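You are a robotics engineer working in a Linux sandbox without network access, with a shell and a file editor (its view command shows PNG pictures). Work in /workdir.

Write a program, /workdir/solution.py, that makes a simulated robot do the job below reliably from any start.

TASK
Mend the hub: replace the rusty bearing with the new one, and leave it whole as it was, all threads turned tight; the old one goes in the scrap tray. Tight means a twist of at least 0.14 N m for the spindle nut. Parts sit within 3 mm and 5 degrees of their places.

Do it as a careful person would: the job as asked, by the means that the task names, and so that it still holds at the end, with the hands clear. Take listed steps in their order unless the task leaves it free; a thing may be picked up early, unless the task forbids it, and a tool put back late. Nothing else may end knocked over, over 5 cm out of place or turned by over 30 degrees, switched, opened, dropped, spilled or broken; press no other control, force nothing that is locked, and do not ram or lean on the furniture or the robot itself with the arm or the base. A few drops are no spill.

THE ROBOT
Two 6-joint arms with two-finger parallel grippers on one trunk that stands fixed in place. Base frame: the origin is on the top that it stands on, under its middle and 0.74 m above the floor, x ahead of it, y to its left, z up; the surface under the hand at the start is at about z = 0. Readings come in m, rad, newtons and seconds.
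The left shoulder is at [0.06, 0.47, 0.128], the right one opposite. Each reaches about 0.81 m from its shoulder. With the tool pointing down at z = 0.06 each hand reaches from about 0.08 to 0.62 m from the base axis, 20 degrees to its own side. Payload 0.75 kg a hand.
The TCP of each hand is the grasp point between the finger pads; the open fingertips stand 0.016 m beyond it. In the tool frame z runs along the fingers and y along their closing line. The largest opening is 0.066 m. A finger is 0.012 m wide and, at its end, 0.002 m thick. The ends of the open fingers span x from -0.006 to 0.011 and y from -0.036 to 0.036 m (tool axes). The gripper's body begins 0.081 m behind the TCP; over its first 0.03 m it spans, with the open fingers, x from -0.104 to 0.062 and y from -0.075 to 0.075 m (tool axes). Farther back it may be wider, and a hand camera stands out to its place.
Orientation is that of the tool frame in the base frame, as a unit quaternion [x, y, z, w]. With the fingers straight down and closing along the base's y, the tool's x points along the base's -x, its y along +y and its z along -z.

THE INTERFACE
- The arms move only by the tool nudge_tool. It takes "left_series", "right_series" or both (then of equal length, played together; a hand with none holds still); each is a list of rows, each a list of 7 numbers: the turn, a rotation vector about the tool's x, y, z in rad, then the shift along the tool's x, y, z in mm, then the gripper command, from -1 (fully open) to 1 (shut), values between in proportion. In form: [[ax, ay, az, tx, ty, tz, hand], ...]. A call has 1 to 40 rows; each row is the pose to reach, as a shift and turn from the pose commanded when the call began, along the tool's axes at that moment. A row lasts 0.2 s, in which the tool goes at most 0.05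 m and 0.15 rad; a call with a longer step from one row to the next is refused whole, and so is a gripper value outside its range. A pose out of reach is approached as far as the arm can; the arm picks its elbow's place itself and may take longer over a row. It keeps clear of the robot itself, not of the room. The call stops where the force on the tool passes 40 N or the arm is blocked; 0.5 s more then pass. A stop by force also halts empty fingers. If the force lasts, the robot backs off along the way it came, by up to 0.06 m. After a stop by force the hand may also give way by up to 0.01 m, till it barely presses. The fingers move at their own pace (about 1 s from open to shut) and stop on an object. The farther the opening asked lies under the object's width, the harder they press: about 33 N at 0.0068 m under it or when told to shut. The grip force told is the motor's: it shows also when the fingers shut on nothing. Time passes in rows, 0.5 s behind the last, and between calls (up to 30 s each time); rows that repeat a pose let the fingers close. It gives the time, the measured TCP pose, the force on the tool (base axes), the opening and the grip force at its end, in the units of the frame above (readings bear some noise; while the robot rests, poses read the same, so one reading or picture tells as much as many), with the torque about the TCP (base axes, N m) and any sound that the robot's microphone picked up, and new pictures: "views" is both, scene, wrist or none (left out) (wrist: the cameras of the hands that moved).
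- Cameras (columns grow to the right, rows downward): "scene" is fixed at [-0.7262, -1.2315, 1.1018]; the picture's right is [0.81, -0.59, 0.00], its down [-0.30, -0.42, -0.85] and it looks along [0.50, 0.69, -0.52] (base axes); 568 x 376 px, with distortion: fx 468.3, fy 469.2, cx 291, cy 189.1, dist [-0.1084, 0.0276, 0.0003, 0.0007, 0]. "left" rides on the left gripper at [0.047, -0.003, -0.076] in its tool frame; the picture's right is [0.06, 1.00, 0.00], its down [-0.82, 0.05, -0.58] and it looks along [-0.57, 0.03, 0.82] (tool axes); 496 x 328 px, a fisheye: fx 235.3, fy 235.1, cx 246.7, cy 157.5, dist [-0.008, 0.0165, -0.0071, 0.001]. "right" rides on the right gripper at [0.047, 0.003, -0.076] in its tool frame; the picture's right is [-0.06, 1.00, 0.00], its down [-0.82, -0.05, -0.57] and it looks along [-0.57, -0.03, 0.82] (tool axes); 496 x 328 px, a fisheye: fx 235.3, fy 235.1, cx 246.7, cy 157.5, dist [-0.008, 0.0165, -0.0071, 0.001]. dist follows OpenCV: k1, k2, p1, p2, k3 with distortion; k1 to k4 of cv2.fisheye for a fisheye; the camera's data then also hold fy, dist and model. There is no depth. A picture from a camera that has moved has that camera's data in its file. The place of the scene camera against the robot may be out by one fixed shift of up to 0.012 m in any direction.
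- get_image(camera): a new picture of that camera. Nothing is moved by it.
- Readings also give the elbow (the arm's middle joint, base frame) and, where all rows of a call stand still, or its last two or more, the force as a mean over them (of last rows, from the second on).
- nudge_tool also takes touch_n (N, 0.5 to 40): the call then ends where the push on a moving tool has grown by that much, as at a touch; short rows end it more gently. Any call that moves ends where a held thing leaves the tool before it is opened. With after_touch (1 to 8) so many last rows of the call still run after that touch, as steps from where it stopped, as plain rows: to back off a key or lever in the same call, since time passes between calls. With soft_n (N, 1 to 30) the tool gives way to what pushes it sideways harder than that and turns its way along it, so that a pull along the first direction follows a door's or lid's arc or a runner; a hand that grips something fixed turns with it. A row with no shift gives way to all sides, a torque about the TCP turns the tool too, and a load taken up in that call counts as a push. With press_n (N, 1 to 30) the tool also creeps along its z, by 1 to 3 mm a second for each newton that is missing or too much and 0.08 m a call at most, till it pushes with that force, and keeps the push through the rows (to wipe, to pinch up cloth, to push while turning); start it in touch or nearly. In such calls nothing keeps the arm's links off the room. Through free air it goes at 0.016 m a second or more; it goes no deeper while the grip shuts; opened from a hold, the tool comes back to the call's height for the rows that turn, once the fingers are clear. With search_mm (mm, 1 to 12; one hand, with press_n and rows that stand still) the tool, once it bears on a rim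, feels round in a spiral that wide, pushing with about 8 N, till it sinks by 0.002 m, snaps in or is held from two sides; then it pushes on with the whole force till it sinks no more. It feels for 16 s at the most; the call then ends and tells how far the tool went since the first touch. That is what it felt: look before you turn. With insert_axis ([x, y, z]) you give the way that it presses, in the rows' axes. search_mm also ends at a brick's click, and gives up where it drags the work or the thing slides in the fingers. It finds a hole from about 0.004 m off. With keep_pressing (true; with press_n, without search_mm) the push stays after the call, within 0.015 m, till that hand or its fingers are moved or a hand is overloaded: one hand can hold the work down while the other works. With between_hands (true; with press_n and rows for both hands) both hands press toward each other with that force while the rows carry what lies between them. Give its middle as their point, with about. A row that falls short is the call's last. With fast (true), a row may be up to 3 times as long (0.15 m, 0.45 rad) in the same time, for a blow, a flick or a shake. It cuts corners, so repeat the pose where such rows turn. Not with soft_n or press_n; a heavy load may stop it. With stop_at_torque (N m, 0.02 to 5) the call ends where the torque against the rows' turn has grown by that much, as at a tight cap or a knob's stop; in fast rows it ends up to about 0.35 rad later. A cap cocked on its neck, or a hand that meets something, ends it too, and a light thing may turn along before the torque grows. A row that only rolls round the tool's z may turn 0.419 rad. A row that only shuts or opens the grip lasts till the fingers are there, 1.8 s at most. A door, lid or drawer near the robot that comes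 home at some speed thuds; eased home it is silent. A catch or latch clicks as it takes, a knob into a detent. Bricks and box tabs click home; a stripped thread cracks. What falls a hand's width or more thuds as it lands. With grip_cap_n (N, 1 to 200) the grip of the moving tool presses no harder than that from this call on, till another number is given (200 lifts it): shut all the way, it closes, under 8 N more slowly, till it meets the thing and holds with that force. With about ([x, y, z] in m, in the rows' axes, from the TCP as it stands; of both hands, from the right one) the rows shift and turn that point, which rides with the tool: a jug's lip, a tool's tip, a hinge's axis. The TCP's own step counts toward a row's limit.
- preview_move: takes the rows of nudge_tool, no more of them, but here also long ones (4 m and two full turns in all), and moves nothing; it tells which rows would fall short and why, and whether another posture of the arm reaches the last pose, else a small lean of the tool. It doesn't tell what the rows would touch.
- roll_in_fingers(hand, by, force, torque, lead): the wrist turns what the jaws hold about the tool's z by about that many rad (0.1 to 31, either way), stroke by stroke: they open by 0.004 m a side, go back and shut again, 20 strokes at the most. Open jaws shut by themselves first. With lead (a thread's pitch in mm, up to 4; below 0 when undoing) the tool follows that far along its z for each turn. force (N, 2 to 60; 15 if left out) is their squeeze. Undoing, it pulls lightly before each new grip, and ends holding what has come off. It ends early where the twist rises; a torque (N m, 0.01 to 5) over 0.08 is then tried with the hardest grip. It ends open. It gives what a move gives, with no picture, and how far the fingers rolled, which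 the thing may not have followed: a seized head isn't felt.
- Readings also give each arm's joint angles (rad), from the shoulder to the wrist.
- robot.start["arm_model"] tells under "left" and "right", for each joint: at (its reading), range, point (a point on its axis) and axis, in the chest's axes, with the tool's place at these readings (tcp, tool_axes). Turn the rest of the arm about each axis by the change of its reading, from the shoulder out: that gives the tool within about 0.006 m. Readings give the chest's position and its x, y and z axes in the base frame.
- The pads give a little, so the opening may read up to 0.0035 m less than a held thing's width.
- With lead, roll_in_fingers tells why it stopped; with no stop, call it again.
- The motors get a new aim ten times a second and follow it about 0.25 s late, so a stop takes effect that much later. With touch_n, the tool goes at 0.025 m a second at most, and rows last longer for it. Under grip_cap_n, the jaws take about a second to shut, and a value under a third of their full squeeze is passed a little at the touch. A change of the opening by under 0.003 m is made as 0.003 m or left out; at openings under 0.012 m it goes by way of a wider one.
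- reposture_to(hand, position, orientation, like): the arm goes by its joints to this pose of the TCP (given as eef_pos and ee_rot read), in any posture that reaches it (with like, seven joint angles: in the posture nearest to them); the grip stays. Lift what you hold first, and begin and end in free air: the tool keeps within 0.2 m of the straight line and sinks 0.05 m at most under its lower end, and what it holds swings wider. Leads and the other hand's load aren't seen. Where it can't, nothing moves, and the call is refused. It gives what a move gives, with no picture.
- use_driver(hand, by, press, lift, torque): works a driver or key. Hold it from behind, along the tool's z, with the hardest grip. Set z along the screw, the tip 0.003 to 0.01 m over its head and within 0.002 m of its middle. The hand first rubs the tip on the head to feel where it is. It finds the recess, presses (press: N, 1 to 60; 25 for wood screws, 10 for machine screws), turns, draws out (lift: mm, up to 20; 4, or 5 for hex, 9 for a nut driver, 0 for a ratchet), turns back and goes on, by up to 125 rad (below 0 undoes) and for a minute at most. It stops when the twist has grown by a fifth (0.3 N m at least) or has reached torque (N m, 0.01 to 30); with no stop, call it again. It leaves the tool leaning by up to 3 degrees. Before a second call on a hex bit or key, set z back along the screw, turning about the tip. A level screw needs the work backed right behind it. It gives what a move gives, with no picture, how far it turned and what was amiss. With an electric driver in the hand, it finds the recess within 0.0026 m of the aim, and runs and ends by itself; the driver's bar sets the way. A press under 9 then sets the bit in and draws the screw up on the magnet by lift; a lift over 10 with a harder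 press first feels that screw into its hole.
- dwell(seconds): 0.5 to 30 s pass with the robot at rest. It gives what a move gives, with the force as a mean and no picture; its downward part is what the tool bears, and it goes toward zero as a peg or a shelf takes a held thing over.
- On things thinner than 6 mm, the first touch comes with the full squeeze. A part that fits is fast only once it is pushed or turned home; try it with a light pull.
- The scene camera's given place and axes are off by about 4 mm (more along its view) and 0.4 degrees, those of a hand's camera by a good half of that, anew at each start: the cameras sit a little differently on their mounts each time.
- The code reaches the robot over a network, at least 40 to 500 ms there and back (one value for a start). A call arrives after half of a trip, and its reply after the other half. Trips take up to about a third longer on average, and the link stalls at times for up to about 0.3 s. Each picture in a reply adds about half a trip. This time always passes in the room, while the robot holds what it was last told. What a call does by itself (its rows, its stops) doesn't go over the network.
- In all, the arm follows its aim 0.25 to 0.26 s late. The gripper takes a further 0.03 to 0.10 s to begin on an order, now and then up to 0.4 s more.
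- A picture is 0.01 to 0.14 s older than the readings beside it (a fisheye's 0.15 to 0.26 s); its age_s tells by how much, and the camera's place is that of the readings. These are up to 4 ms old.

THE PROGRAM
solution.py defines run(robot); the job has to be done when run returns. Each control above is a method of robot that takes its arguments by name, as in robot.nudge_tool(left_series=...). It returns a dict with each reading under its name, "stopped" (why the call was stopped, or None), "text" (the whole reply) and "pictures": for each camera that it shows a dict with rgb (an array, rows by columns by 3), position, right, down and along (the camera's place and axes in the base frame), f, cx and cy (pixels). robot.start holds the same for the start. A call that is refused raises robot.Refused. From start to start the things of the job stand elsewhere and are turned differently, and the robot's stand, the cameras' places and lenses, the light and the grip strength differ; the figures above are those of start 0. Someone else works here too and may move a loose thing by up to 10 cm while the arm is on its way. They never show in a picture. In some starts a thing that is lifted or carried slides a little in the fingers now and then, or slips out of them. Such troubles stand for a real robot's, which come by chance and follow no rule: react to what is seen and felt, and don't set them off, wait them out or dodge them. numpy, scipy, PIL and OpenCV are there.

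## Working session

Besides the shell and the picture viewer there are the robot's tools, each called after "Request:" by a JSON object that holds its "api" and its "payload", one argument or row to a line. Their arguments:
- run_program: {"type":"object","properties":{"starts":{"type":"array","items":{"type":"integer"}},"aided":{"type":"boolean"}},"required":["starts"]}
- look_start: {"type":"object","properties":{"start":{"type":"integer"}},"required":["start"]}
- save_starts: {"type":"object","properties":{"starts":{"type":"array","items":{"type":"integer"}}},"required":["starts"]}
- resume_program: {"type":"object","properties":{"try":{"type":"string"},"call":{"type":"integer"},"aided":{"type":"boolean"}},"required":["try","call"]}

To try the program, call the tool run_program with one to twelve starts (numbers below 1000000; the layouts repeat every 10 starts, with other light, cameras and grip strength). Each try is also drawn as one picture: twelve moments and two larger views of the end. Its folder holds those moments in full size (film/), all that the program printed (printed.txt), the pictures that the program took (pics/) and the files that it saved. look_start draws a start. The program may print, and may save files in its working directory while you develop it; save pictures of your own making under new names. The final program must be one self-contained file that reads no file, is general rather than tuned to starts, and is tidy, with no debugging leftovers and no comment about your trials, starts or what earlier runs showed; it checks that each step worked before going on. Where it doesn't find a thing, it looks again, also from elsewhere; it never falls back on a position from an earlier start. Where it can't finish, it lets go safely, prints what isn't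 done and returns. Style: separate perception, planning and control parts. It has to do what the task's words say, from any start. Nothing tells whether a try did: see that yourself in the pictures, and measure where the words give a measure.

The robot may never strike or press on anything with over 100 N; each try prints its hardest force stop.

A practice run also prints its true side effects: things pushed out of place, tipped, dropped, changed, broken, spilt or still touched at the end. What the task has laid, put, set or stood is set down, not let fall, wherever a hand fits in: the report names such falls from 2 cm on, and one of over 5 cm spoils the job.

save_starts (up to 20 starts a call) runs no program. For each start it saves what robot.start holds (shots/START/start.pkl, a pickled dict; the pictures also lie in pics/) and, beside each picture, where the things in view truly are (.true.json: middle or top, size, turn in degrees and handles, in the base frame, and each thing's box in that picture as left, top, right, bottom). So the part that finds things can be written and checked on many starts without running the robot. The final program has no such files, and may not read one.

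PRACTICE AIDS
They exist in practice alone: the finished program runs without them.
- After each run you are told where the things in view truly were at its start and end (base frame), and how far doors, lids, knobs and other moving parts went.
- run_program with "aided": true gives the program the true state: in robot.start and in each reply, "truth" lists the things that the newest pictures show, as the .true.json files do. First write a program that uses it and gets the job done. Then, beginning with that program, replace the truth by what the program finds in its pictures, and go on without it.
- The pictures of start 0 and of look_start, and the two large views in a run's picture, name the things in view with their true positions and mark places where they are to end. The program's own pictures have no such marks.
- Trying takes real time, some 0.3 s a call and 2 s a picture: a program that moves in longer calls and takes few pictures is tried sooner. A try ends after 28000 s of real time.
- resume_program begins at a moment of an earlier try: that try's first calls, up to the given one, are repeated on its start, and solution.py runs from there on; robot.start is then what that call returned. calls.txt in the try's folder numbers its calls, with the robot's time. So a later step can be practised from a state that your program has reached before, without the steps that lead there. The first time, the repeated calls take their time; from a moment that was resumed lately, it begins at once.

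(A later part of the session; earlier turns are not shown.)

```bash
cd /workdir && sed -n 715,830p runs/063_start51/trace.txt | cut -c1-200
```

```text
 677    > take cap
 677     > reach_for cap
 677      > grasp right cap P([ -18.5 -238.9    0.5] tilt 0.0 yaw -76 s0.00) 0.066 ()
 677      < grasp (0.06559 0)
 681      . settle n1  r [ -17.5 -238.3   97.6] off[-1.6  0.4  1.1] F[-0.  1.  6.] Tz0.01 w0.0657
 682      ~ fit pic 682 P([ -18.5 -239.3    1.5] tilt 0.1 yaw -76 s0.65) d grease cap d[-5.5 -1.3  1. ] t0 y-166.0
 683      . settle n1  r [ -16.7 -240.    62.4] off[-0.8 -0.8 -0.1] F[-1.  1.  5.] Tz-0.01 w0.0657
 684      ~ fit pic 684 P([ -18.9 -239.6    1.9] tilt 0.2 yaw -76 s0.69) d grease cap d[-5.9 -1.6  1.4] t0 y-166.0
 686      . settle n2  r [ -16.4 -239.6   28.5] off[-0.3 -0.  -0.4] F[-2.  1.  5.] Tz0.02 w0.0657
 686     < reach_for P([ -18.9 -239.6    1.9] tilt 0.2 yaw -76 s0.69)
 687     . jaws n1  r [ -16.  -240.2   27.1] off[ 0.1 -0.6 -1.8] F[ 1. -4.  1.] Tz-0.02 w0.0424
 687     > draw_up
 688      > gauge
 689       W red grease cap [-0.013, -0.239, 0.038] tilt 0 yaw -166.0 was [-0.013, -0.238, 0.018] -166.0
 689       ~ fit_held pic 689 P([ -18.1 -240.9   21.6] tilt 0.2 yaw -76 s0.57) d grease cap d[-5.1 -1.9  1.1] t0 y-166.0
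 689   < fetch right
 689   > press_on
 689    > bring_over 0.13
 693     . settle n1  r [136.7 -49.6 155.9] off[-0.2  0.4  0.3] F[0. 4. 5.] Tz-0.05 w0.0424
 693     > gauge
 694      W red grease cap [0.14, -0.049, 0.147] tilt 1 yaw -89.0 was [-0.013, -0.239, 0.038] -166.0
 694      ~ fit_held pic 694 P([136.2 -52.5 130.4] tilt 0.2 yaw 0 s0.61) spindle nut d[-3.8 -2.5 20.4] t0 y78.0 | d grease cap d[-3.8 -3.5  0.9] t1 y-89.0
 695     . settle n1  r [136.9 -49.8 155.5] off[ 0.1  0.2 -0.1] F[-0.  0.  3.] Tz-0.05 w0.0424
 695    > slide_down 0.111 0.014
 696       .. r [137.2 -49.1 153.1] off[0.4 0.9 0.5] F[-0.  3.  5.] Tz-0.01 w0.0424
 697       .. r [137.5 -48.9 150.5] off[0.7 1.1 0.9] F[1. 2. 5.] Tz-0.04 w0.0424
 698       .. r [137.4 -48.6 147.5] off[0.6 1.4 0.9] F[0. 2. 6.] Tz0.00 w0.0424
 699       .. r [137.2 -48.8 144.7] off[0.4 1.2 1.1] F[1. 3. 4.] Tz-0.05 w0.0424
 700       .. r [137.4 -48.8 141.4] off[0.6 1.2 0.8] F[-0.  4.  5.] Tz-0.05 w0.0424
 701       .. r [137.3 -48.8 139. ] off[0.5 1.2 1.4] F[ 2.  4. 10.] Tz0.01 w0.0424
 702       .. r [137.3 -48.9 138.6] off[0.5 1.1 4. ] F[-0.  5. 15.] Tz0.00 w0.0424
 702     . lower n7 True r [137.3 -48.9 138.6] off[0.5 1.1 4. ] F[-0.  5. 15.] Tz0.00 w0.0424
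 703      .. r [137.2 -48.9 138.6] off[0.4 1.1 6. ] F[-0.  4. 18.] Tz-0.01 w0.0424
 704      .. r [137.  -48.9 138.5] off[0.2 1.1 7.9] F[-0.  3. 19.] Tz-0.05 w0.0424
 705      .. r [137.1 -48.9 138.5] off[0.3 1.1 9.9] F[ 1.  2. 20.] Tz-0.03 w0.0424
 706      .. r [137.  -48.8 138.3] off[ 0.2  1.2 11.7] F[-1.  0. 23.] Tz0.02 w0.0424
 707      .. r [136.9 -49.  138.1] off[ 0.1  1.  13.5] F[-2. -1. 24.] Tz-0.02 w0.0424
 708      .. r [136.7 -49.2 137.1] off[-0.1  0.8 14.5] F[-3. -2. 26.] Tz-0.03 w0.0424
 709      .. r [136.5 -49.3 136.6] off[-0.3  0.7 16. ] F[-2. -3. 28.] Tz-0.03 w0.0424
 710      .. r [136.5 -49.4 136.4] off[-0.3  0.6 17.8] F[-2. -3. 30.] Tz-0.05 w0.0424
 711      .. r [136.5 -49.4 136.4] off[-0.3  0.6 19.8] F[-2. -4. 32.] Tz0.00 w0.0424
 712      .. r [136.4 -49.4 136.2] off[-0.4  0.6 21.6] F[-4. -8. 36.] Tz-0.03 w0.0424
 713      .. r [136.4 -49.4 136.1] off[-0.4  0.6 23.5] F[-3. -6. 37.] Tz-0.08 w0.0424
 714    !! stopped in row 3 (right hand): the force on the tool passed its limit at 43 N (the readings are from after the stop); the commanded pose is now the measured one
 714      .. r [136.7 -49.7 136. ] off[0. 0. 0.] F[ 1. -3. -1.] Tz0.01 w0.0425
 714 Mishap: the cap does not snap in.
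 714  > recover cap
 716   > comes_free
 717      .. r [136.9 -49.7 138.3] off[ 0.2  0.  -1.7] F[-0. -2. -7.] Tz0.03 w0.0425
 718      .. r [136.6 -50.2 141.1] off[-0.1 -0.5 -2.9] F[ 0. -2. -7.] Tz-0.03 w0.0425
 718   < comes_free True
 718   > draw_up
 719      .. r [136.7 -50.1 144.1] off[ 0.1  0.1 -1. ] F[-1. -0. -7.] Tz0.02 w0.0425
 720      .. r [136.4 -50.2 149. ] off[-0.2  0.  -0.1] F[-0. -1. -8.] Tz0.02 w0.0425
 721      .. r [136.7 -50.2 152.5] off[ 0.1  0.  -0.6] F[-0. -0. -8.] Tz0.03 w0.0425
 722      .. r [136.6 -50.3 158. ] off[ 0.  -0.1  0.9] F[ 0. -2. -7.] Tz-0.01 w0.0425
 723    > gauge
 724     W red grease cap [0.14, -0.05, 0.152] tilt 6 yaw -88.0 was [0.14, -0.049, 0.147] -89.0
 724     ~ fit_held pic 724 P([136.3 -52.3 134.2] tilt 1.5 yaw 0 s0.55) d grease cap d[-3.7 -2.3 -0.3] t6 y-88.0
 724   > park
 724    > set_down [230.0, -230.0, 0.0]
 728     . settle n1  r [ 229.  -231.    44.3] off[ 1.8 -0.5  0.3] F[0. 2. 5.] Tz0.03 w0.0425
 729       .. r [ 229.  -230.9   40. ] off[ 1.8 -0.4  0. ] F[1. 2. 5.] Tz0.02 w0.0425
 730       .. r [ 229.  -230.7   36. ] off[ 1.8 -0.2  0. ] F[2. 2. 5.] Tz-0.02 w0.0425
 731       .. r [ 228.4 -230.9   32. ] off[ 1.2 -0.4  0. ] F[1. 0. 4.] Tz-0.04 w0.0425
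 732       .. r [ 228.5 -230.9   27.9] off[ 1.3 -0.4 -0.1] F[2. 2. 6.] Tz0.01 w0.0425
 733       .. r [ 229.1 -230.1   26.6] off[1.9 0.4 2.6] F[ 1.  2. 13.] Tz-0.03 w0.0425
 733     . lower n5 True r [ 229.1 -230.1   26.6] off[1.9 0.4 2.6] F[ 1.  2. 13.] Tz-0.03 w0.0425
 733     > let_go
 735      . jaws n1  r [ 229.2 -230.5   26.4] off[ 0.1 -0.4 -0.2] F[0. 4. 0.] Tz0.07 w0.0585
 736  > mount cap
 736   > fetch cap
 736    > take cap
 736     > reach_for cap
 736      > grasp right cap P([ 232.2 -229.9    0.6] tilt 0.0 yaw 110 s0.00) 0.066 ()
 736      < grasp (3.305 0)
 737      . settle n1  r [ 230.4 -230.4   95.2] off[ 0.6 -0.1 -1.4] F[ 1. -2. -7.] Tz-0.01 w0.0660
 738      W red grease cap [0.237, -0.227, 0.018] tilt 0 yaw 21.0 was [0.14, -0.05, 0.152] -88.0
 738      ~ fit pic 738 P([ 233.1 -230.4    3.6] tilt 0.4 yaw 110 s0.52) d grease cap d[-3.9 -3.4  3.1] t0 y21.0
 739      . settle n1  r [ 230.9 -229.6   66.5] off[0.1 1.2 1.7] F[-1.  3.  6.] Tz0.01 w0.0660
 740      ~ fit pic 740 P([ 232.4 -230.2    1.9] tilt 0.3 yaw 110 s0.46) d grease cap d[-4.6 -3.2  1.4] t0 y21.0
 741      . settle n1  r [ 229.6 -231.1   29.5] off[-0.4 -0.5  0.7] F[0. 3. 5.] Tz-0.02 w0.0660
 741     < reach_for P([ 232.4 -230.2    1.9] tilt 0.3 yaw 110 s0.46)
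 742     . jaws n1  r [ 229.4 -231.6   28.2] off[-0.6 -1.  -0.6] F[-2. -3.  2.] Tz0.07 w0.0423
 742     > draw_up
 743      > gauge
 744       W red grease cap [0.237, -0.228, 0.037] tilt 0 yaw 21.0 was [0.237, -0.227, 0.018] 21.0
 744       ~ fit_held pic 744 P([ 232.8 -231.7   19.7] tilt 0.3 yaw 110 s0.54) d grease cap d[-4.2 -3.7  0.2] t0 y21.0
 744   < fetch right
 744   > press_on
 744    > bring_over 0.13
 748     . settle n1  r [136.1 -48.9 159.1] off[-0.8  1.   1.4] F[-0.  3.  4.] Tz-0.03 w0.0423
 748     > gauge
 749      W red grease cap [0.139, -0.048, 0.148] tilt 1 yaw -88.0 was [0.237, -0.228, 0.037] 21.0
 749      ~ fit_held pic 749 P([135.7 -51.7 131.3] tilt 0.6 yaw -0 s0.63) spindle nut d[-4.3 -1.7 21.3] t0 y78.0 | d grease cap d[-3.3 -3.7  0.8] t1 y-88.0
 754     . settle n5  r [137.4 -50.6 157.8] off[ 0.4 -0.5 -0.2] F[0. 3. 4.] Tz-0.01 w0.0423
 754    > slide_down 0.111 0.014
 755       .. r [137.7 -50.  155.1] off[0.7 0.1 0.1] F[-0.  3.  5.] Tz-0.02 w0.0423
 756       .. r [137.7 -49.8 152.7] off[0.7 0.3 0.7] F[-1.  2.  5.] Tz-0.02 w0.0423
 757       .. r [137.6 -50.4 148.9] off[ 0.6 -0.3 -0.1] F[-0.  2.  4.] Tz-0.02 w0.0423
 758       .. r [137.7 -49.8 146.3] off[0.7 0.3 0.3] F[-0.  3.  5.] Tz0.00 w0.0423
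 759       .. r [137.9 -49.8 143. ] off[0.9 0.3 0. ] F[0. 2. 4.] Tz0.01 w0.0423
 760       .. r [137.9 -49.5 140.5] off[0.9 0.6 0.5] F[-1.  1.  8.] Tz0.05 w0.0423
 761       .. r [136.5 -50.6 137.1] off[-0.5 -0.5  0.1] F[-0.  0.  7.] Tz-0.02 w0.0423
 762       .. r [136.5 -50.3 136.8] off[-0.5 -0.2  2.8] F[-1.  4. 16.] Tz-0.02 w0.0423
 762     . lower n8 True r [136.5 -50.3 136.8] off[-0.5 -0.2  2.8] F[-1.  4. 16.] Tz-0.02 w0.0423
 763      .. r [136.4 -50.4 136.7] off[-0.6 -0.3  4.7] F[ 1.  3. 19.] Tz0.01 w0.0423
 764      .. r [136.4 -50.3 136.7] off[-0.6 -0.2  6.7] F[-0. -0. 18.] Tz0.02 w0.0423
 765      .. r [136.4 -50.4 136.6] off[-0.6 -0.3  8.6] F[-1.  2. 21.] Tz0.03 w0.0423
 766      .. r [136.3 -50.5 136.6] off[-0.7 -0.4 10.6] F[-1.  3. 22.] Tz-0.03 w0.0423
 767    !! None heard: snap
 767      .. r [136.4 -50.9 135.9] off[-0.6 -0.8 11.9] F[-0. -4. 23.] Tz-0.01 w0.0423
 767    > let_go
 769     . jaws n1  r [136.5 -50.8 135.9] off[0.1 0.1 0. ] F[ 0.  4. -0.] Tz-0.02 w0.0582
 770   > confirm right cap
 770    > see_seat right cap
```

```bash
cd /workdir && sed -n 160,215p runs/063_start52/trace.txt | cut -c1-200; cat dev/trace.py
```

```text
 159       .. l [280.3 111.7  25.7] off[-0.1  1.3 -1.9] F[ 2. -2.  4.] Tz0.03 w0.0277
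 160       .. l [280.4 111.4  22.1] off[-0.   1.  -1.5] F[ 1. -2.  8.] Tz0.01 w0.0277
 161       .. l [280.8 110.9  21.9] off[0.4 0.5 2.3] F[ 1. -0. 13.] Tz0.00 w0.0277
 161     . lower n5 True l [280.8 110.9  21.9] off[0.4 0.5 2.3] F[ 1. -0. 13.] Tz0.00 w0.0277
 161     > let_go
 163      . jaws n1  l [280.7 111.   21.6] off[-0.1  0.1 -0.3] F[ 4. -7.  0.] Tz-0.04 w0.0437
=== step 6 after call 164 take off the washer
 164  > stow washer
 164   > take washer
 164    > reach_seat washer
 168     . settle n1  l [156.   43.2 133.4] off[ 0.1 -0.6 -0.6] F[ 1. -3.  4.] Tz-0.02 w0.0357
 169       .. l [156.1  43.2 130.8] off[ 0.2 -0.6 -0.2] F[ 0. -1.  5.] Tz-0.04 w0.0357
 170       .. l [156.1  43.4 128.1] off[ 0.2 -0.4  0.1] F[ 1. -3.  5.] Tz0.01 w0.0357
 171       .. l [156.9  43.  126.8] off[ 1.  -0.8  1.8] F[-0. -1.  4.] Tz0.02 w0.0355
 172       .. l [157.   42.5 124.9] off[ 1.1 -1.3  2.9] F[ 2. -1.  9.] Tz-0.03 w0.0353
 173       .. l [157.1  41.9 124. ] off[ 1.2 -1.9  5. ] F[ 1. -3. 14.] Tz-0.03 w0.0353
 173     . lower n5 True l [157.1  41.9 124. ] off[ 1.2 -1.9  5. ] F[ 1. -3. 14.] Tz-0.03 w0.0353
 174    < reach_seat P([155.4  46.2 106. ] tilt 0.0 yaw 0 s0.00)
 175    . jaws n1  l [156.7  41.  126.5] off[-0.4 -0.9  2.5] F[ 1. -2.  1.] Tz-0.04 w0.0175
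 175 Mishap: the fingers do not find the washer.
 175  > recover washer
 177   . jaws n1  l [156.9  40.3 127.6] off[ 0.2 -0.7  1.1] F[ 0.  8. -4.] Tz-0.02 w0.0234
 179   > locate washer
 179    > examine washer (P([155.4  46.2 106. ] tilt 0.0 yaw 0 s0.00) P([155.1  46.2 109. ] til 0.01 0.005
 183     . settle n1  l [143.9  27.6 191.2] off[ 0.3 -0.   0.2] F[-3. 14. -6.] Tz-0.01 w0.0657
 184     W spindle nut [0.284, 0.114, 0.008] tilt 0 yaw 156.0 was [0.16, 0.05, 0.144] -90.0
 188     . settle n1  l [167.3  64.2 189.1] off[ 0.2 -0.6 -1.9] F[-4. 10. -5.] Tz0.02 w0.0657
 189     ~ fit_twice pic 189 P([156.   44.4 105.5] tilt 0.2 yaw -0 s0.45) uter bearing d[-4.  -5.6 15.5] t0 y83.0 | indle washer d[-4.  -5.6 -1. ] t0 y78.0
 189    < examine P([156.   44.4 105.5] tilt 0.2 yaw -0 s0.45)
 189    > see_seat left washer
 193     . settle n1  l [155.1  43.2 160.2] off[-0.8 -0.6  0.2] F[-2. 11. -3.] Tz-0.07 w0.0657
 194     ~ fit pic 194 P([155.4  46.2 105.7] tilt 0.2 yaw -0 s0.54) uter bearing d[-4.6 -3.8 15.7] t0 y83.0 | indle washer d[-4.6 -3.8 -0.8] t0 y78.0
 194    < see_seat P([155.4  46.2 105.7] tilt 0.2 yaw -0 s0.54)
 194    > survey
 204    < survey (   )
 204    ~ find_upright pic 204 P([  82.7 -184.2    0. ] tilt 0.0 yaw -0 s0.32) 
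 204    > find_changes (   ) washer arr
 204    < find_changes ([285.0, 80.0, 0.0] [100.0, -5.0, 0.0] [110.0, 40.0, 0.0])
 204    > examine washer (P([285.  80.   0.] tilt 0.0 yaw 0 s0.00)) 0.02 0.012
 208     . settle n1  l [305.6  68.4  45.2] off[ 1.6 -0.6  1.2] F[ 0. -3.  5.] Tz0.04 w0.0657
 213     . settle n1  l [266.8  92.3  43.8] off[ 0.9  1.3 -0.2] F[ 1. -3.  4.] Tz0.05 w0.0657
 214     ~ fit_twice pic 214 P([277.9  98.   -0.9] tilt 0.2 yaw -0 s-0.02) spindle nut d[ -6.1 -16.   -0.9] t0 y156.0
 214    < examine P([0. 0. 0.] tilt 0.0 yaw 0 s0.00)
 214    > examine washer (P([100.  -5.   0.] tilt 0.0 yaw 0 s0.00)) 0.02 0.012
 214    > examine washer (P([110.  40.   0.] tilt 0.0 yaw 0 s0.00)) 0.02 0.012
 214    > examine washer (P([  82.7 -184.2    0. ] tilt 0.0 yaw 0 s0.00)) 0.02 0.012
 220     . settle n1  r [  88.4 -163.6   45.6] off[-1.6 -0.2  1.6] F[-0.  1.  6.] Tz0.04 w0.0659
 225     . settle n1  r [  78.7 -204.7   47.2] off[3.4 0.2 3.2] F[-1.  1.  5.] Tz0.03 w0.0659
 226     ~ fit_twice pic 226 P([  78.7 -178.1   -1. ] tilt 0.1 yaw 0 s-0.77) 
 226    < examine P([  78.7 -178.1   -1. ] tilt 0.1 yaw 0 s-0.77)
 226    > examine washer (P([158.2  92.1  72. ] tilt 0.0 yaw 0 s0.00)) 0.02 0.012
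 233     . settle n1  l [137.2  91.2 118.4] off[ 1.  -1.1  2.4] F[ 1. -2.  5.] Tz-0.04 w0.0657
 238     . settle n1  l [180.8  92.6 117.1] off[0.6 0.6 1.1] F[ 2. -2.  5.] Tz-0.03 w0.0657
 239     ~ fit_twice pic 239 P([138.9  92.6  75. ] tilt 0.3 yaw 0 s0.05) 
 239    < examine P([138.9  92.6  75. ] tilt 0.3 yaw 0 s0.05)
 239    > examine washer (P([109.4  49.1  72. ] tilt 0.0 yaw 0 s0.00)) 0.02 0.012


# ===== development tracing (not part of the final program) =====
import pickle, io, base64, zlib, traceback, functools, json
np.set_printoptions(precision=4, suppress=True, linewidth=220)
class D:
    calls=0; truth={}; job=None; last=None; log=[]; depth=0; pic=None; wrench=[]
def mm(v): return np.round(np.asarray(v)*1000,1)
LOG=open('trace.txt','w',buffering=1)
def say(*a): print('%4d'%D.calls,' '*D.depth,*a,file=LOG)
def both(*a): print(*a); print(*a,file=LOG)
D.known={}
def watch():
    for n,t in D.truth.items():
        o=D.known.get(n)
        if o is None or norm(np.subtract(t['centre'],o['centre']))>0.0015 or abs(t['tilt']-o['tilt'])>2 or ('hub' in n or 'tray' in n) and abs(wrap(t['yaw']-o['yaw'],360))>1.5:
            if o is not None: say('W',n,t['centre'],'tilt',t['tilt'],'yaw',t['yaw'],'was',o['centre'],o['yaw'])
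            D.known[n]=t
class Spy:
    def __init__(s,robot): s.robot=robot; s.start=robot.start; s.Refused=robot.Refused
    def __getattr__(s,name):
        f=getattr(s.robot,name)
        def call(**kw):
            r=f(**kw); D.calls+=1
            if r.get('truth') and r.get('pictures'): D.truth={t['name']:t for t in r['truth'] if 'centre' in t}; watch()
            if r.get('pictures'): D.pic=D.calls
            ex=[l for l in r['text'].split('\n') if not l.startswith(('left','right','chest','time')) and 'stops so' not in l and not l.startswith('stopped') and l.strip()]
            if name!='get_image' and (ex or r['stopped']): say('!!',r['stopped'],*[e[:260] for e in ex])
            return r
        return call
class _P(pickle.Pickler):
    def persistent_id(s,o):
        if isinstance(o,Spy): return 'robot'
        if isinstance(o,type) and globals().get(o.__name__) is o and o.__module__==Pose.__module__: return o.__name__
        if isinstance(o,Part): return [k for k,v in globals().items() if v is o][0]
class _U(pickle.Unpickler):
    def persistent_load(s,k): return D.spy if k=='robot' else globals()[k]
NAMES={'cap':'red grease cap','nut':'spindle nut','washer':'spindle washer','outer bearing':'small outer bearing','hub':'four-stud hub','spacer':'bearing spacer','rusty bearing':'rusty bearing','new bearing':'new bearing'}
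def brief(x):
    if isinstance(x,Pose): return 'P(%s tilt %.1f yaw %.0f s%.2f)'%(mm(x.place),np.degrees(min(x.tilt,np.pi-x.tilt)),np.degrees(x.yaw),x.score)
    if isinstance(x,Part): return x.name
    if isinstance(x,Arm): return x.side
    if isinstance(x,np.ndarray): return str(mm(x).tolist()) if x.size<8 else 'arr'
    if isinstance(x,(float,np.floating)): return '%.4g'%x
    if isinstance(x,(tuple,list)): return '('+' '.join(brief(v) for v in x[:4])+')'
    if isinstance(x,dict): return '{'+' '.join(brief(k)+':'+brief(v) for k,v in x.items())+'}'
    if isinstance(x,(View,Shape,Part)): return ''
    return str(x)
def state(a): return '%s %s off%s F%s Tz%.2f w%.4f'%(a.side[0],mm(a.pose.place),mm(a.pose.place-a.aim.place),a.force.round(0),a.torque[2],a.opening)
def near_truth(p):
    out=[]
    for n,t in D.truth.items():
        foot=np.array(t['centre'])-[0,0,t['size'][2]/2]
        if norm(foot-p.place)<0.022 and 'tray' not in n: out.append('%s d%s t%s y%s'%(n[-12:],mm(p.place-foot),t['tilt'],t['yaw']))
    return ' | '.join(out)
def traced(owner,name,kind):
    f=owner[name] if isinstance(owner,dict) else getattr(owner,name)
    @functools.wraps(f)
    def g(*a,**k):
        if kind=='job': say('>',name,*[brief(x)[:70] for x in a[1:]]); D.depth+=1
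        if kind=='fit': D.fitting=getattr(D,'fitting',0)+1
        c0=D.calls
        try: r=f(*a,**k)
        finally:
            if kind=='job': D.depth-=1
            if kind=='fit': D.fitting-=1
        if kind=='job' and r is not None: say('<',name,brief(r))
        if kind=='arm': say('.',name,'n%d'%(D.calls-c0),brief(r) if r is not None else '',state(a[0]))
        if kind=='both': say('.',name,'n%d'%(D.calls-c0),brief(r) if r is not None else '',*[state(x) for x in D.job.hands])
        if kind=='step' and (len(a[0])>1 or max(norm(x.aim.place-x.pose.place) for x in a[0])<0.06) and a[1]<0.0045: say('  ..',*[state(x) for x in a[0]])
        if kind=='fit' and not D.fitting:
            p=best_of(r) if isinstance(r,list) else r
            if isinstance(p,Pose):
                say('~',name,'pic',D.pic,brief(p),near_truth(p))
                if isinstance(a[0],View): D.log.append(dict(pic=D.pic,name=name,camera=vars(a[0].camera),pose=vars(p),args=[(vars(x) if isinstance(x,(Pose,Shape)) else x.name if isinstance(x,Part) else x) for x in a[1:] if not isinstance(x,np.ndarray)],usable=np.packbits(a[0].usable>0)))
        return r
    if isinstance(owner,dict): owner[name]=g
    else: setattr(owner,name,g)
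QUIET={'over_spindle','check_hold','load_height','holds','between_pads','steps','travel','carry','move','grip','places','foot','holding','way_to','lift','nearest','hand_for','attempt','examine_at','free_hands','let_down','clear','stop','release','sight','approach'}
for _c in (Hand,HubCarrier,Scout,Job):
    for _n,_f in list(vars(_c).items()):
        if callable(_f) and not _n.startswith('_') and _n not in QUIET and not _n.endswith('_looks'): traced(_c,_n,'job')
traced(globals(),'find_changes','job'); traced(HubCarrier,'carry','both'); traced(HubCarrier,'lift','both'); traced(HubCarrier,'grip','job'); traced(Planner,'grasp','job')
for _n in('unscrew','spin_hub','hook_on','tighten','screw_on','press_on','slide_on'): traced(globals(),_n,'job')
_print=print
def print(*a,**k):
    if 'file' not in k and str(a[0]).startswith(('Mishap','Not done')): _print('%4d'%D.calls,*a,file=LOG); _print(D.calls,*a)
    else: _print(*a,**k)
for _n in('settle','lower','jaws','roll'): traced(Arm,_n,'arm')
for _n in('fit','fit_hub','fit_fixture','find_capped_hub','find_upright','find_tray','fit_twice','fit_held'): traced(globals(),_n,'fit')
traced(globals(),'lead_together','step')
def go(job,first):
    try:
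        for i,(words,step,part) in enumerate(job.steps()):
            if i<first: continue
            if i>LAST: break
            with open('state_%02d.pkl'%i,'wb') as f: _P(f).dump((i,D.calls,job))
            print('=== step',i,'after call',D.calls,words,file=LOG)
            job.attempt(step,part)
        else: job.stop()
        both('=== finished',D.calls)
    except Trouble as t:
        both('=== TROUBLE',i,D.calls,t); job.stop()
    except Exception: both('=== CRASH',traceback.format_exc())
    finally: pickle.dump(D.log,open('fits.pkl','wb'))
def run(robot):
    D.spy=Spy(robot); first=0
    arm_sabotage(SAB.get('*') or SAB.get(sab_key(robot),[]))
    if RESUME:
        first,D.calls,job=_U(io.BytesIO(zlib.decompress(base64.b64decode(RESUME)))).load()
    else: job=Job(D.spy)
    if not hasattr(job,'first_yaw'): job.first_yaw=job.bench.places[HUB].yaw
    D.job=job; go(job,first)
```

```bash
cd /workdir && grep -n "Mishap\|!!" runs/063_start46/trace.txt runs/063_start48/trace.txt | cut -c1-330; n=$(grep -n "Mishap" runs/063_start46/trace.txt | head -1 | cut -d: -f1); sed -n $((n-22)),$((n+45))p runs/063_start46/trace.txt | cut -c1-220
```

```text
runs/063_start46/trace.txt:30:  33 Mishap: the new bearing is not where it was.
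runs/063_start46/trace.txt:66:  80     !! None heard: pop
runs/063_start46/trace.txt:500: 514    !! stopped in row 7 (right hand): the held thing left the tool; the commanded pose is now the measured one
runs/063_start46/trace.txt:501: 514 Mishap: a stud of the hub is not in the fingers.
runs/063_start46/trace.txt:569: 606 Mishap: the hub has slid in the fingers.
runs/063_start46/trace.txt:631: 681 Mishap: the hub has slid in the fingers.
runs/063_start46/trace.txt:932: 977     !! None heard: snap
runs/063_start48/trace.txt:67:  66     !! None heard: pop
runs/063_start48/trace.txt:509: 484    !! stopped in row 1 (right hand): the held thing left the tool; the commanded pose is now the measured one
runs/063_start48/trace.txt:510: 484 Mishap: a stud of the hub is not in the fingers.
runs/063_start48/trace.txt:748: 722    !! stopped in row 28 (left hand): the torque grew by the amount asked; the commanded pose is now the measured one
runs/063_start48/trace.txt:814: 776    !! None heard: snap
  10    . settle n1  l [136.9  89.  198.1] off[-0.2 -0.2 -1.9] F[  3. -12.   3.] Tz-0.11 w0.0660
  11    ~ fit_hub pic 11 P([138.7  48.6  39.9] tilt 0.0 yaw -43 s0.61) our-stud hub d[-1.3 -1.4 -0.1] t0 y-90.0
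  12   > calibrate_on_hub right P([138.7   8.4 200. ] tilt 28.1 yaw 100 s0.00)
  15    . settle n3  r [138.8   8.  198.1] off[ 0.1 -0.4 -1.9] F[2. 3. 5.] Tz0.06 w0.0660
  16    ~ fit_hub pic 16 P([150.4  49.3  35.3] tilt 4.3 yaw -43 s0.61) our-stud hub d[10.4 -0.7 -4.7] t0 y-90.0
  17    . settle n1  r [137.9   8.3 200.9] off[-0.8 -0.2  0.9] F[ -2. -11.  -5.] Tz0.00 w0.0660
  18    ~ fit_hub pic 18 P([139.   49.8  42.1] tilt 0.1 yaw -43 s0.60) our-stud hub d[-1.  -0.2  2.1] t0 y-90.0
=== step 1 after call 19 look over the bench
  19  > map_bench
  19   > survey
  28   < survey (   )
  28   ~ find_tray pic 28 P([ 65.  277.5   0. ] tilt 0.0 yaw 90 s1.13) 
  28   ~ find_upright pic 28 P([ 143.8 -131.2    0. ] tilt 0.0 yaw -0 s0.67) 
=== step 2 after call 28 make room for the hub
  28  > make_room
  28   > take new bearing
  28    > reach_for new bearing
  28     > grasp right new bearing P([ 143.8 -131.2    0. ] tilt 0.0 yaw -0 s0.67) 0.0638 ()
  28     < grasp (1.328 0)
  32     . settle n1  r [ 143.9 -128.3   77.7] off[-0.4  0.5  0.7] F[1. 2. 5.] Tz-0.02 w0.0660
  33     W new bearing [0.118, -0.059, 0.008] tilt 0 yaw 162.0 was [0.143, -0.106, 0.008] 159.0
  33     ~ fit pic 33 P([ 136.3 -119.1    1.8] tilt 0.0 yaw -0 s0.10) 
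  33 Mishap: the new bearing is not where it was.
  33  > recover new bearing
  36   > locate new bearing
  36    > examine new bearing (P([ 143.8 -131.2    0. ] tilt 0.0 yaw 0 s0.00)) 0.02 0.012
  37     . settle n1  r [ 165.7 -135.4   59.3] off[0.6 1.1 2.3] F[-0.  2.  4.] Tz-0.09 w0.0660
  42     . settle n1  r [ 121.9 -125.9   60.4] off[-0.5  0.   3.4] F[1. 3. 6.] Tz-0.05 w0.0660
  43     ~ fit_twice pic 43 P([ 136.  -120.4   -1.8] tilt 0.2 yaw -0 s-0.07) 
  43    < examine P([ 136.  -120.4   -1.8] tilt 0.2 yaw -0 s-0.07)
  43    > survey
  53    < survey (   )
  53    ~ find_upright pic 53 P([118.5 -59.7   0. ] tilt 0.0 yaw 0 s0.67) new bearing d[ 0.5 -0.7  0. ] t0 y162.0
  53    > find_changes (   ) new bearing arr
  53    < find_changes ([120.0, -65.0, 0.0])
  53    > examine new bearing (P([120. -65.   0.] tilt 0.0 yaw 0 s0.00)) 0.02 0.012
  57     . settle n1  r [102.1 -76.1  86. ] off[-0.2  2.   4. ] F[1. 2. 5.] Tz-0.04 w0.0660
  62     . settle n1  r [137.9 -49.6  81.8] off[ 0.3  2.3 -0.2] F[0. 3. 4.] Tz0.02 w0.0660
  63     ~ fit_twice pic 63 P([122.2 -57.6   1.4] tilt 0.1 yaw 0 s0.66) new bearing d[4.2 1.4 1.4] t0 y162.0
  63    < examine P([122.2 -57.6   1.4] tilt 0.1 yaw 0 s0.66)
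  63  > make_room
=== step 3 after call 63 sight the spindle
  63  > sight_hub
  69   . settle n1  l [138.9  45.3 180.4] off[-0.3 -0.7 -0.6] F[-0. -0. -5.] Tz0.00 w0.0660
  69   > calibrate_on_hub left P([139.2  46.  181. ] tilt 0.0 yaw 101 s0.00)
  70    . settle n1  l [138.6  44.2 182. ] off[-0.6 -1.8  1. ] F[  4. -15.   1.] Tz0.01 w0.0660
  71    ~ fit_hub pic 71 P([135.7  49.1  38. ] tilt 0.1 yaw -44 s0.59) our-stud hub d[-4.3 -0.9 -2. ] t0 y-90.0
  72    . settle n1  l [140.4  45.9 182.1] off[ 1.2 -0.   1.1] F[  3. -16.   4.] Tz-0.03 w0.0660
  73    ~ fit_hub pic 73 P([139.   48.6  40.1] tilt 0.1 yaw -44 s0.58) our-stud hub d[-1.  -1.4  0.1] t0 y-90.0
=== step 4 after call 73 take off the cap
  73  > stow cap
  73   > take cap
  73    > reach_seat cap
  77     . settle n4  l [139.3  46.5 163.8] off[0.1 0.6 0.2] F[ 0. -3.  5.] Tz0.03 w0.0660
  78     . settle n1  l [139.2  45.9 134.6] off[ 0.  -0.1  0.6] F[-0. -2.  6.] Tz-0.02 w0.0660
  78    < reach_seat P([138.7  48.4 107. ] tilt 0.0 yaw 0 s0.00)
  79    . jaws n1  l [139.   46.1 132.6] off[-0.2  0.1 -1.4] F[-0.  0.  7.] Tz0.00 w0.0431
  79    > draw_up
  80     !! None heard: pop
  80       .. l [139.   47.1 136.7] off[0.  1.  0.1] F[-0.  1. -8.] Tz0.00 w0.0431
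  81       .. l [139.3  46.4 140.8] off[0.3 0.3 0.2] F[-0.  1. -8.] Tz0.02 w0.0431
  82       .. l [139.   46.4 143.4] off[ 0.   0.3 -1.2] F[ 1.  1. -8.] Tz0.00 w0.0431
  83       .. l [138.8  46.8 148.6] off[-0.2  0.7 -0. ] F[ 1. -5. -5.] Tz0.00 w0.0431
  84     > gauge
  85      W red grease cap [0.14, 0.05, 0.151] tilt 0 yaw -90.0 was [0.14, 0.05, 0.125] -90.0
  85      ~ fit_held pic 85 P([138.5  48.6 133.4] tilt 0.2 yaw -0 s0.65) d grease cap d[-1.5 -1.4 -0.1] t0 y-90.0
  85   > park
  85    > set_down [200.0, 180.0, 0.0]
```

```bash
cd /workdir && n=$(grep -n "Mishap" runs/063_start48/trace.txt | head -1 | cut -d: -f1); sed -n $((n-14)),$((n+14))p runs/063_start48/trace.txt | cut -c1-220; grep -h "\. lift" runs/063_start*/trace.txt | cut -c1-200
```

```text
 474       .. r [ 105.1 -127.1   54. ] off[-0.8 -0.2 -0.6] F[ 0. -1.  6.] Tz0.12 w0.0168
 475       .. r [ 105.5 -126.6   51.3] off[-0.4  0.3 -0.3] F[1. 1. 7.] Tz0.07 w0.0168
 476       .. r [ 105.4 -126.1   50.8] off[-0.5  0.8  2.2] F[ 2. -1. 13.] Tz0.19 w0.0168
 476     . lower n3 True r [ 105.4 -126.1   50.8] off[-0.5  0.8  2.2] F[ 2. -1. 13.] Tz0.19 w0.0168
 478     . jaws n1  l [184.6 -52.6  48.8] off[-0.5  0.1  0.1] F[-0.  1.  0.] Tz-0.03 w0.0112
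 479     . jaws n1  r [ 104.5 -125.6   50.7] off[-0.9  0.5 -0.1] F[-0. -1. -0.] Tz-0.03 w0.0112
 481    > gauge
 482     W four-stud hub [0.148, -0.084, 0.058] tilt 1 yaw -91.0 was [0.15, -0.083, 0.036] -93.0
 482     W small outer bearing [0.149, -0.084, 0.08] tilt 1 yaw -91.0 was [0.151, -0.084, 0.058] -93.0
 482     ~ fit_hub pic 482 P([141.1 -89.2  21.8] tilt 1.1 yaw 41 s0.41) our-stud hub d[-6.9 -5.2 -0.2] t1 y-91.0
 483     ~ fit_hub pic 483 P([139.7 -90.7  22.5] tilt 2.4 yaw 46 s0.47) our-stud hub d[-9.3 -6.7  0.5] t2 y-92.0
 483    < gauge True
 483    . lift n4  l [181.  -51.4  69.6] off[ -7.9   2.2 -15.2] F[ -3.  -1. -13.] Tz-0.05 w0.0112 r [ 104.9 -128.7   73.1] off[  0.4  -6.2 -13. ] F[  3.   4. -19.] Tz-0.11 w0.0112
 484    !! stopped in row 1 (right hand): the held thing left the tool; the commanded pose is now the measured one
 484 Mishap: a stud of the hub is not in the fingers.
 484  > recover hub
 487     .. l [187.6 -49.1  67.3] off[ 3.6  2.  -0.7] F[2. 3. 7.] Tz-0.14 w0.0112
 488     .. l [187.8 -49.   60.7] off[ 3.8  2.1 -3.3] F[2. 2. 5.] Tz-0.20 w0.0112
 489     .. l [187.3 -47.5  54.5] off[ 3.3  3.6 -5.5] F[2. 0. 3.] Tz-0.16 w0.0112
 490     .. l [188.3 -48.2  49.5] off[ 4.3  2.9 -6.5] F[3. 2. 7.] Tz-0.18 w0.0112
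 491     .. l [188.4 -49.4  49.4] off[ 4.4  1.7 -2.6] F[ 3. -0. 11.] Tz-0.22 w0.0112
 492     .. l [188.7 -49.8  49.6] off[4.7 1.3 1.6] F[ 3.  3. 14.] Tz-0.15 w0.0112
 493     .. l [189.2 -51.   49.3] off[5.2 0.1 5.3] F[ 2.  3. 15.] Tz-0.12 w0.0112
 494     .. l [189.3 -52.   48.8] off[ 5.3 -0.9  8.8] F[ 2.  4. 16.] Tz-0.17 w0.0112
 495     .. l [189.6 -53.4  48.7] off[ 5.6 -2.3 12.7] F[ 2.  3. 18.] Tz-0.22 w0.0112
 496     .. l [190.2 -54.9  48.6] off[ 6.2 -3.8 16.6] F[ 2.  6. 22.] Tz-0.21 w0.0112
 498   . jaws n1  l [191.  -55.1  49. ] off[ 0.8 -0.2  0.4] F[ 2. -4.  3.] Tz-0.15 w0.0240
 501   . jaws n1  l [189.7 -54.6 103.1] off[-0.3 -0.8  0.5] F[ 0. -1.  1.] Tz0.06 w0.0304
 504   > locate hub
 232    . lift n5  l [179.3  86.5 144.3] off[ -4.2   3.8 -14.8] F[ -2.   1. -16.] Tz-0.05 w0.0110 r [ 99.7  10.3 143.7] off[  3.6  -4.6 -15.5] F[  2.  -1. -14.] Tz-0.27 w0.0110
 461    . lift n4  l [186.5 -62.8  69.2] off[ -7.5   4.9 -19.2] F[ -4.   3. -15.] Tz-0.02 w0.0110 r [ 111.6 -135.    71.3] off[ 0.9 -4.3 -9.8] F[  3.  -1. -18.] Tz-0.39 w0.0110
 230    . lift n5  l [176.7  86.5 143.6] off[ -3.8   3.4 -15.2] F[ -1.   1. -18.] Tz-0.01 w0.0109 r [100.2   9.2 141.1] off[  2.5  -4.2 -16.2] F[  3.  -2. -14.] Tz-0.31 w0.0109
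 464    . lift n4  l [185.2 -59.   70.7] off[ -7.9   3.6 -17.6] F[ -4.   1. -15.] Tz-0.03 w0.0109 r [ 111.  -134.5   70.4] off[  0.2  -4.9 -11.2] F[  4.   1. -15.] Tz-0.38 w0.0109
 235    . lift n5  l [196.4  92.  145.7] off[ -4.7   3.6 -15. ] F[  0.  -0. -16.] Tz-0.09 w0.0112 r [122.5  17.5 144.7] off[  0.9  -2.7 -14.2] F[  3.   0. -14.] Tz-0.08 w0.0112
 467    . lift n4  l [253.  -34.5  67.8] off[ -7.4   2.6 -18.8] F[ -2.  -1. -14.] Tz-0.08 w0.0112 r [ 181.2 -107.1   72. ] off[ -0.6  -5.2 -10.6] F[  2.   1. -16.] Tz-0.16 w0.0112
 238    . lift n5  l [108.2  94.  143.8] off[  1.4   5.1 -13. ] F[  3.  -2. -16.] Tz0.06 w0.0112 r [178.7  10.6 142.9] off[ -5.8  -0.7 -13.5] F[ -2.   1. -14.] Tz0.10 w0.0112
 470    . lift n4  l [207.6 -50.3  71.4] off[  1.5   4.4 -16.3] F[ -0.   1. -14.] Tz0.09 w0.0112 r [ 283.1 -129.8   69.1] off[ -5.9  -2.1 -13.5] F[ -4.   1. -16.] Tz-0.02 w0.0112
 267    . lift n5  l [128.5 104.8 142.6] off[  1.    1.7 -11.4] F[  3.  -6. -16.] Tz0.11 w0.0112 r [155.9  -3.1 142. ] off[ -4.3  -0.8 -13.6] F[ -2.   6. -14.] Tz0.04 w0.0112
 503    . lift n4  l [137.7 -53.4  73.6] off[ -0.    0.2 -11.6] F[  1.  -8. -15.] Tz0.02 w0.0112 r [ 165.9 -159.1   75.1] off[-1.7 -0.9 -8.4] F[ -1.   9. -18.] Tz-0.15 w0.0112
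 272    . lift n5  l [100.1  87.8 145.1] off[ -1.7   4.2 -13.7] F[  2.   0. -16.] Tz0.14 w0.0109 r [173.1   9.  142.9] off[ -3.8  -2.9 -17.1] F[  0.  -1. -15.] Tz0.12 w0.0112
 513    . lift n4  l [174.3 -99.5  69.7] off[  3.4   5.5 -18.6] F[  1.   2. -14.] Tz0.18 w0.0109 r [ 246.7 -176.9   68.1] off[ -3.8  -5.1 -12.5] F[ -1.   0. -19.] Tz-0.03 w0.0112
 755    . lift n4  l [ 92.  -20.4  78.6] off[  3.6   3.8 -14.2] F[  2.  -2. -15.] Tz0.10 w0.0112 r [ 152.5 -110.2   71.6] off[ -4.9  -6.2 -11. ] F[ -3.   2. -18.] Tz0.04 w0.0109
 235    . lift n5  l [180.1  85.9 148.6] off[ -3.2   1.6 -11.8] F[ -0.  -3. -14.] Tz0.01 w0.0112 r [103.1  13.2 144. ] off[  4.7  -3.3 -16.9] F[  3.   2. -16.] Tz-0.06 w0.0110
 470    . lift n4  l [190.1 -71.5  68.5] off[ -8.3   2.4 -18.8] F[ -3.  -0. -14.] Tz-0.05 w0.0110 r [ 114.4 -145.6   73.9] off[  0.2  -5.8 -10.2] F[  3.   1. -18.] Tz-0.10 w0.0112
 258    . lift n5  l [174.   81.1 144.5] off[ -5.2   1.5 -15.9] F[ -2.  -1. -16.] Tz-0.07 w0.0112 r [ 97.8   6.3 141. ] off[  2.3  -3.8 -17.9] F[  3.   2. -16.] Tz-0.04 w0.0112
 483    . lift n4  l [181.  -51.4  69.6] off[ -7.9   2.2 -15.2] F[ -3.  -1. -13.] Tz-0.05 w0.0112 r [ 104.9 -128.7   73.1] off[  0.4  -6.2 -13. ] F[  3.   4. -19.] Tz-0.11 w0.0112
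 560    . lift n4  l [189.7 -53.7  70.8] off[ -4.7   2.  -13.9] F[ -3.  -1. -13.] Tz0.13 w0.0112 r [ 103.4 -119.3   73. ] off[  0.7  -5.8 -12.9] F[  3.   3. -20.] Tz-0.19 w0.0112
 261    . lift n5  l [100.1 -16.2 142.8] off[  1.6   2.7 -16.4] F[  3.  -1. -15.] Tz0.09 w0.0111 r [172.9 -93.9 144.1] off[ -4.6  -2.2 -12.2] F[ -0.   0. -15.] Tz0.06 w0.0111
 486    . lift n4  l [  68.6 -148.9   62. ] off[  8.    4.4 -20.2] F[  2.  -2. -14.] Tz0.05 w0.0111 r [ 139.9 -229.    69.9] off[-2.5 -4.9 -8.1] F[ -1.   1. -17.] Tz0.00 w0.0111
 344    . lift n5  l [203.   77.3 146.3] off[ -1.7   3.8 -15.3] F[ -1.  -0. -15.] Tz0.11 w0.0110 r [113.9  15.7 144.6] off[  5.   -2.3 -14.3] F[  3.   2. -14.] Tz-0.22 w0.0112
 574    . lift n4  l [296.3 -39.4  69.6] off[ -6.7   1.2 -16.7] F[ -3.  -1. -14.] Tz0.09 w0.0099 r [ 210.  -101.4   73.3] off[ -0.6  -4.9 -11.5] F[  2.   0. -16.] Tz-0.33 w0.0110
```

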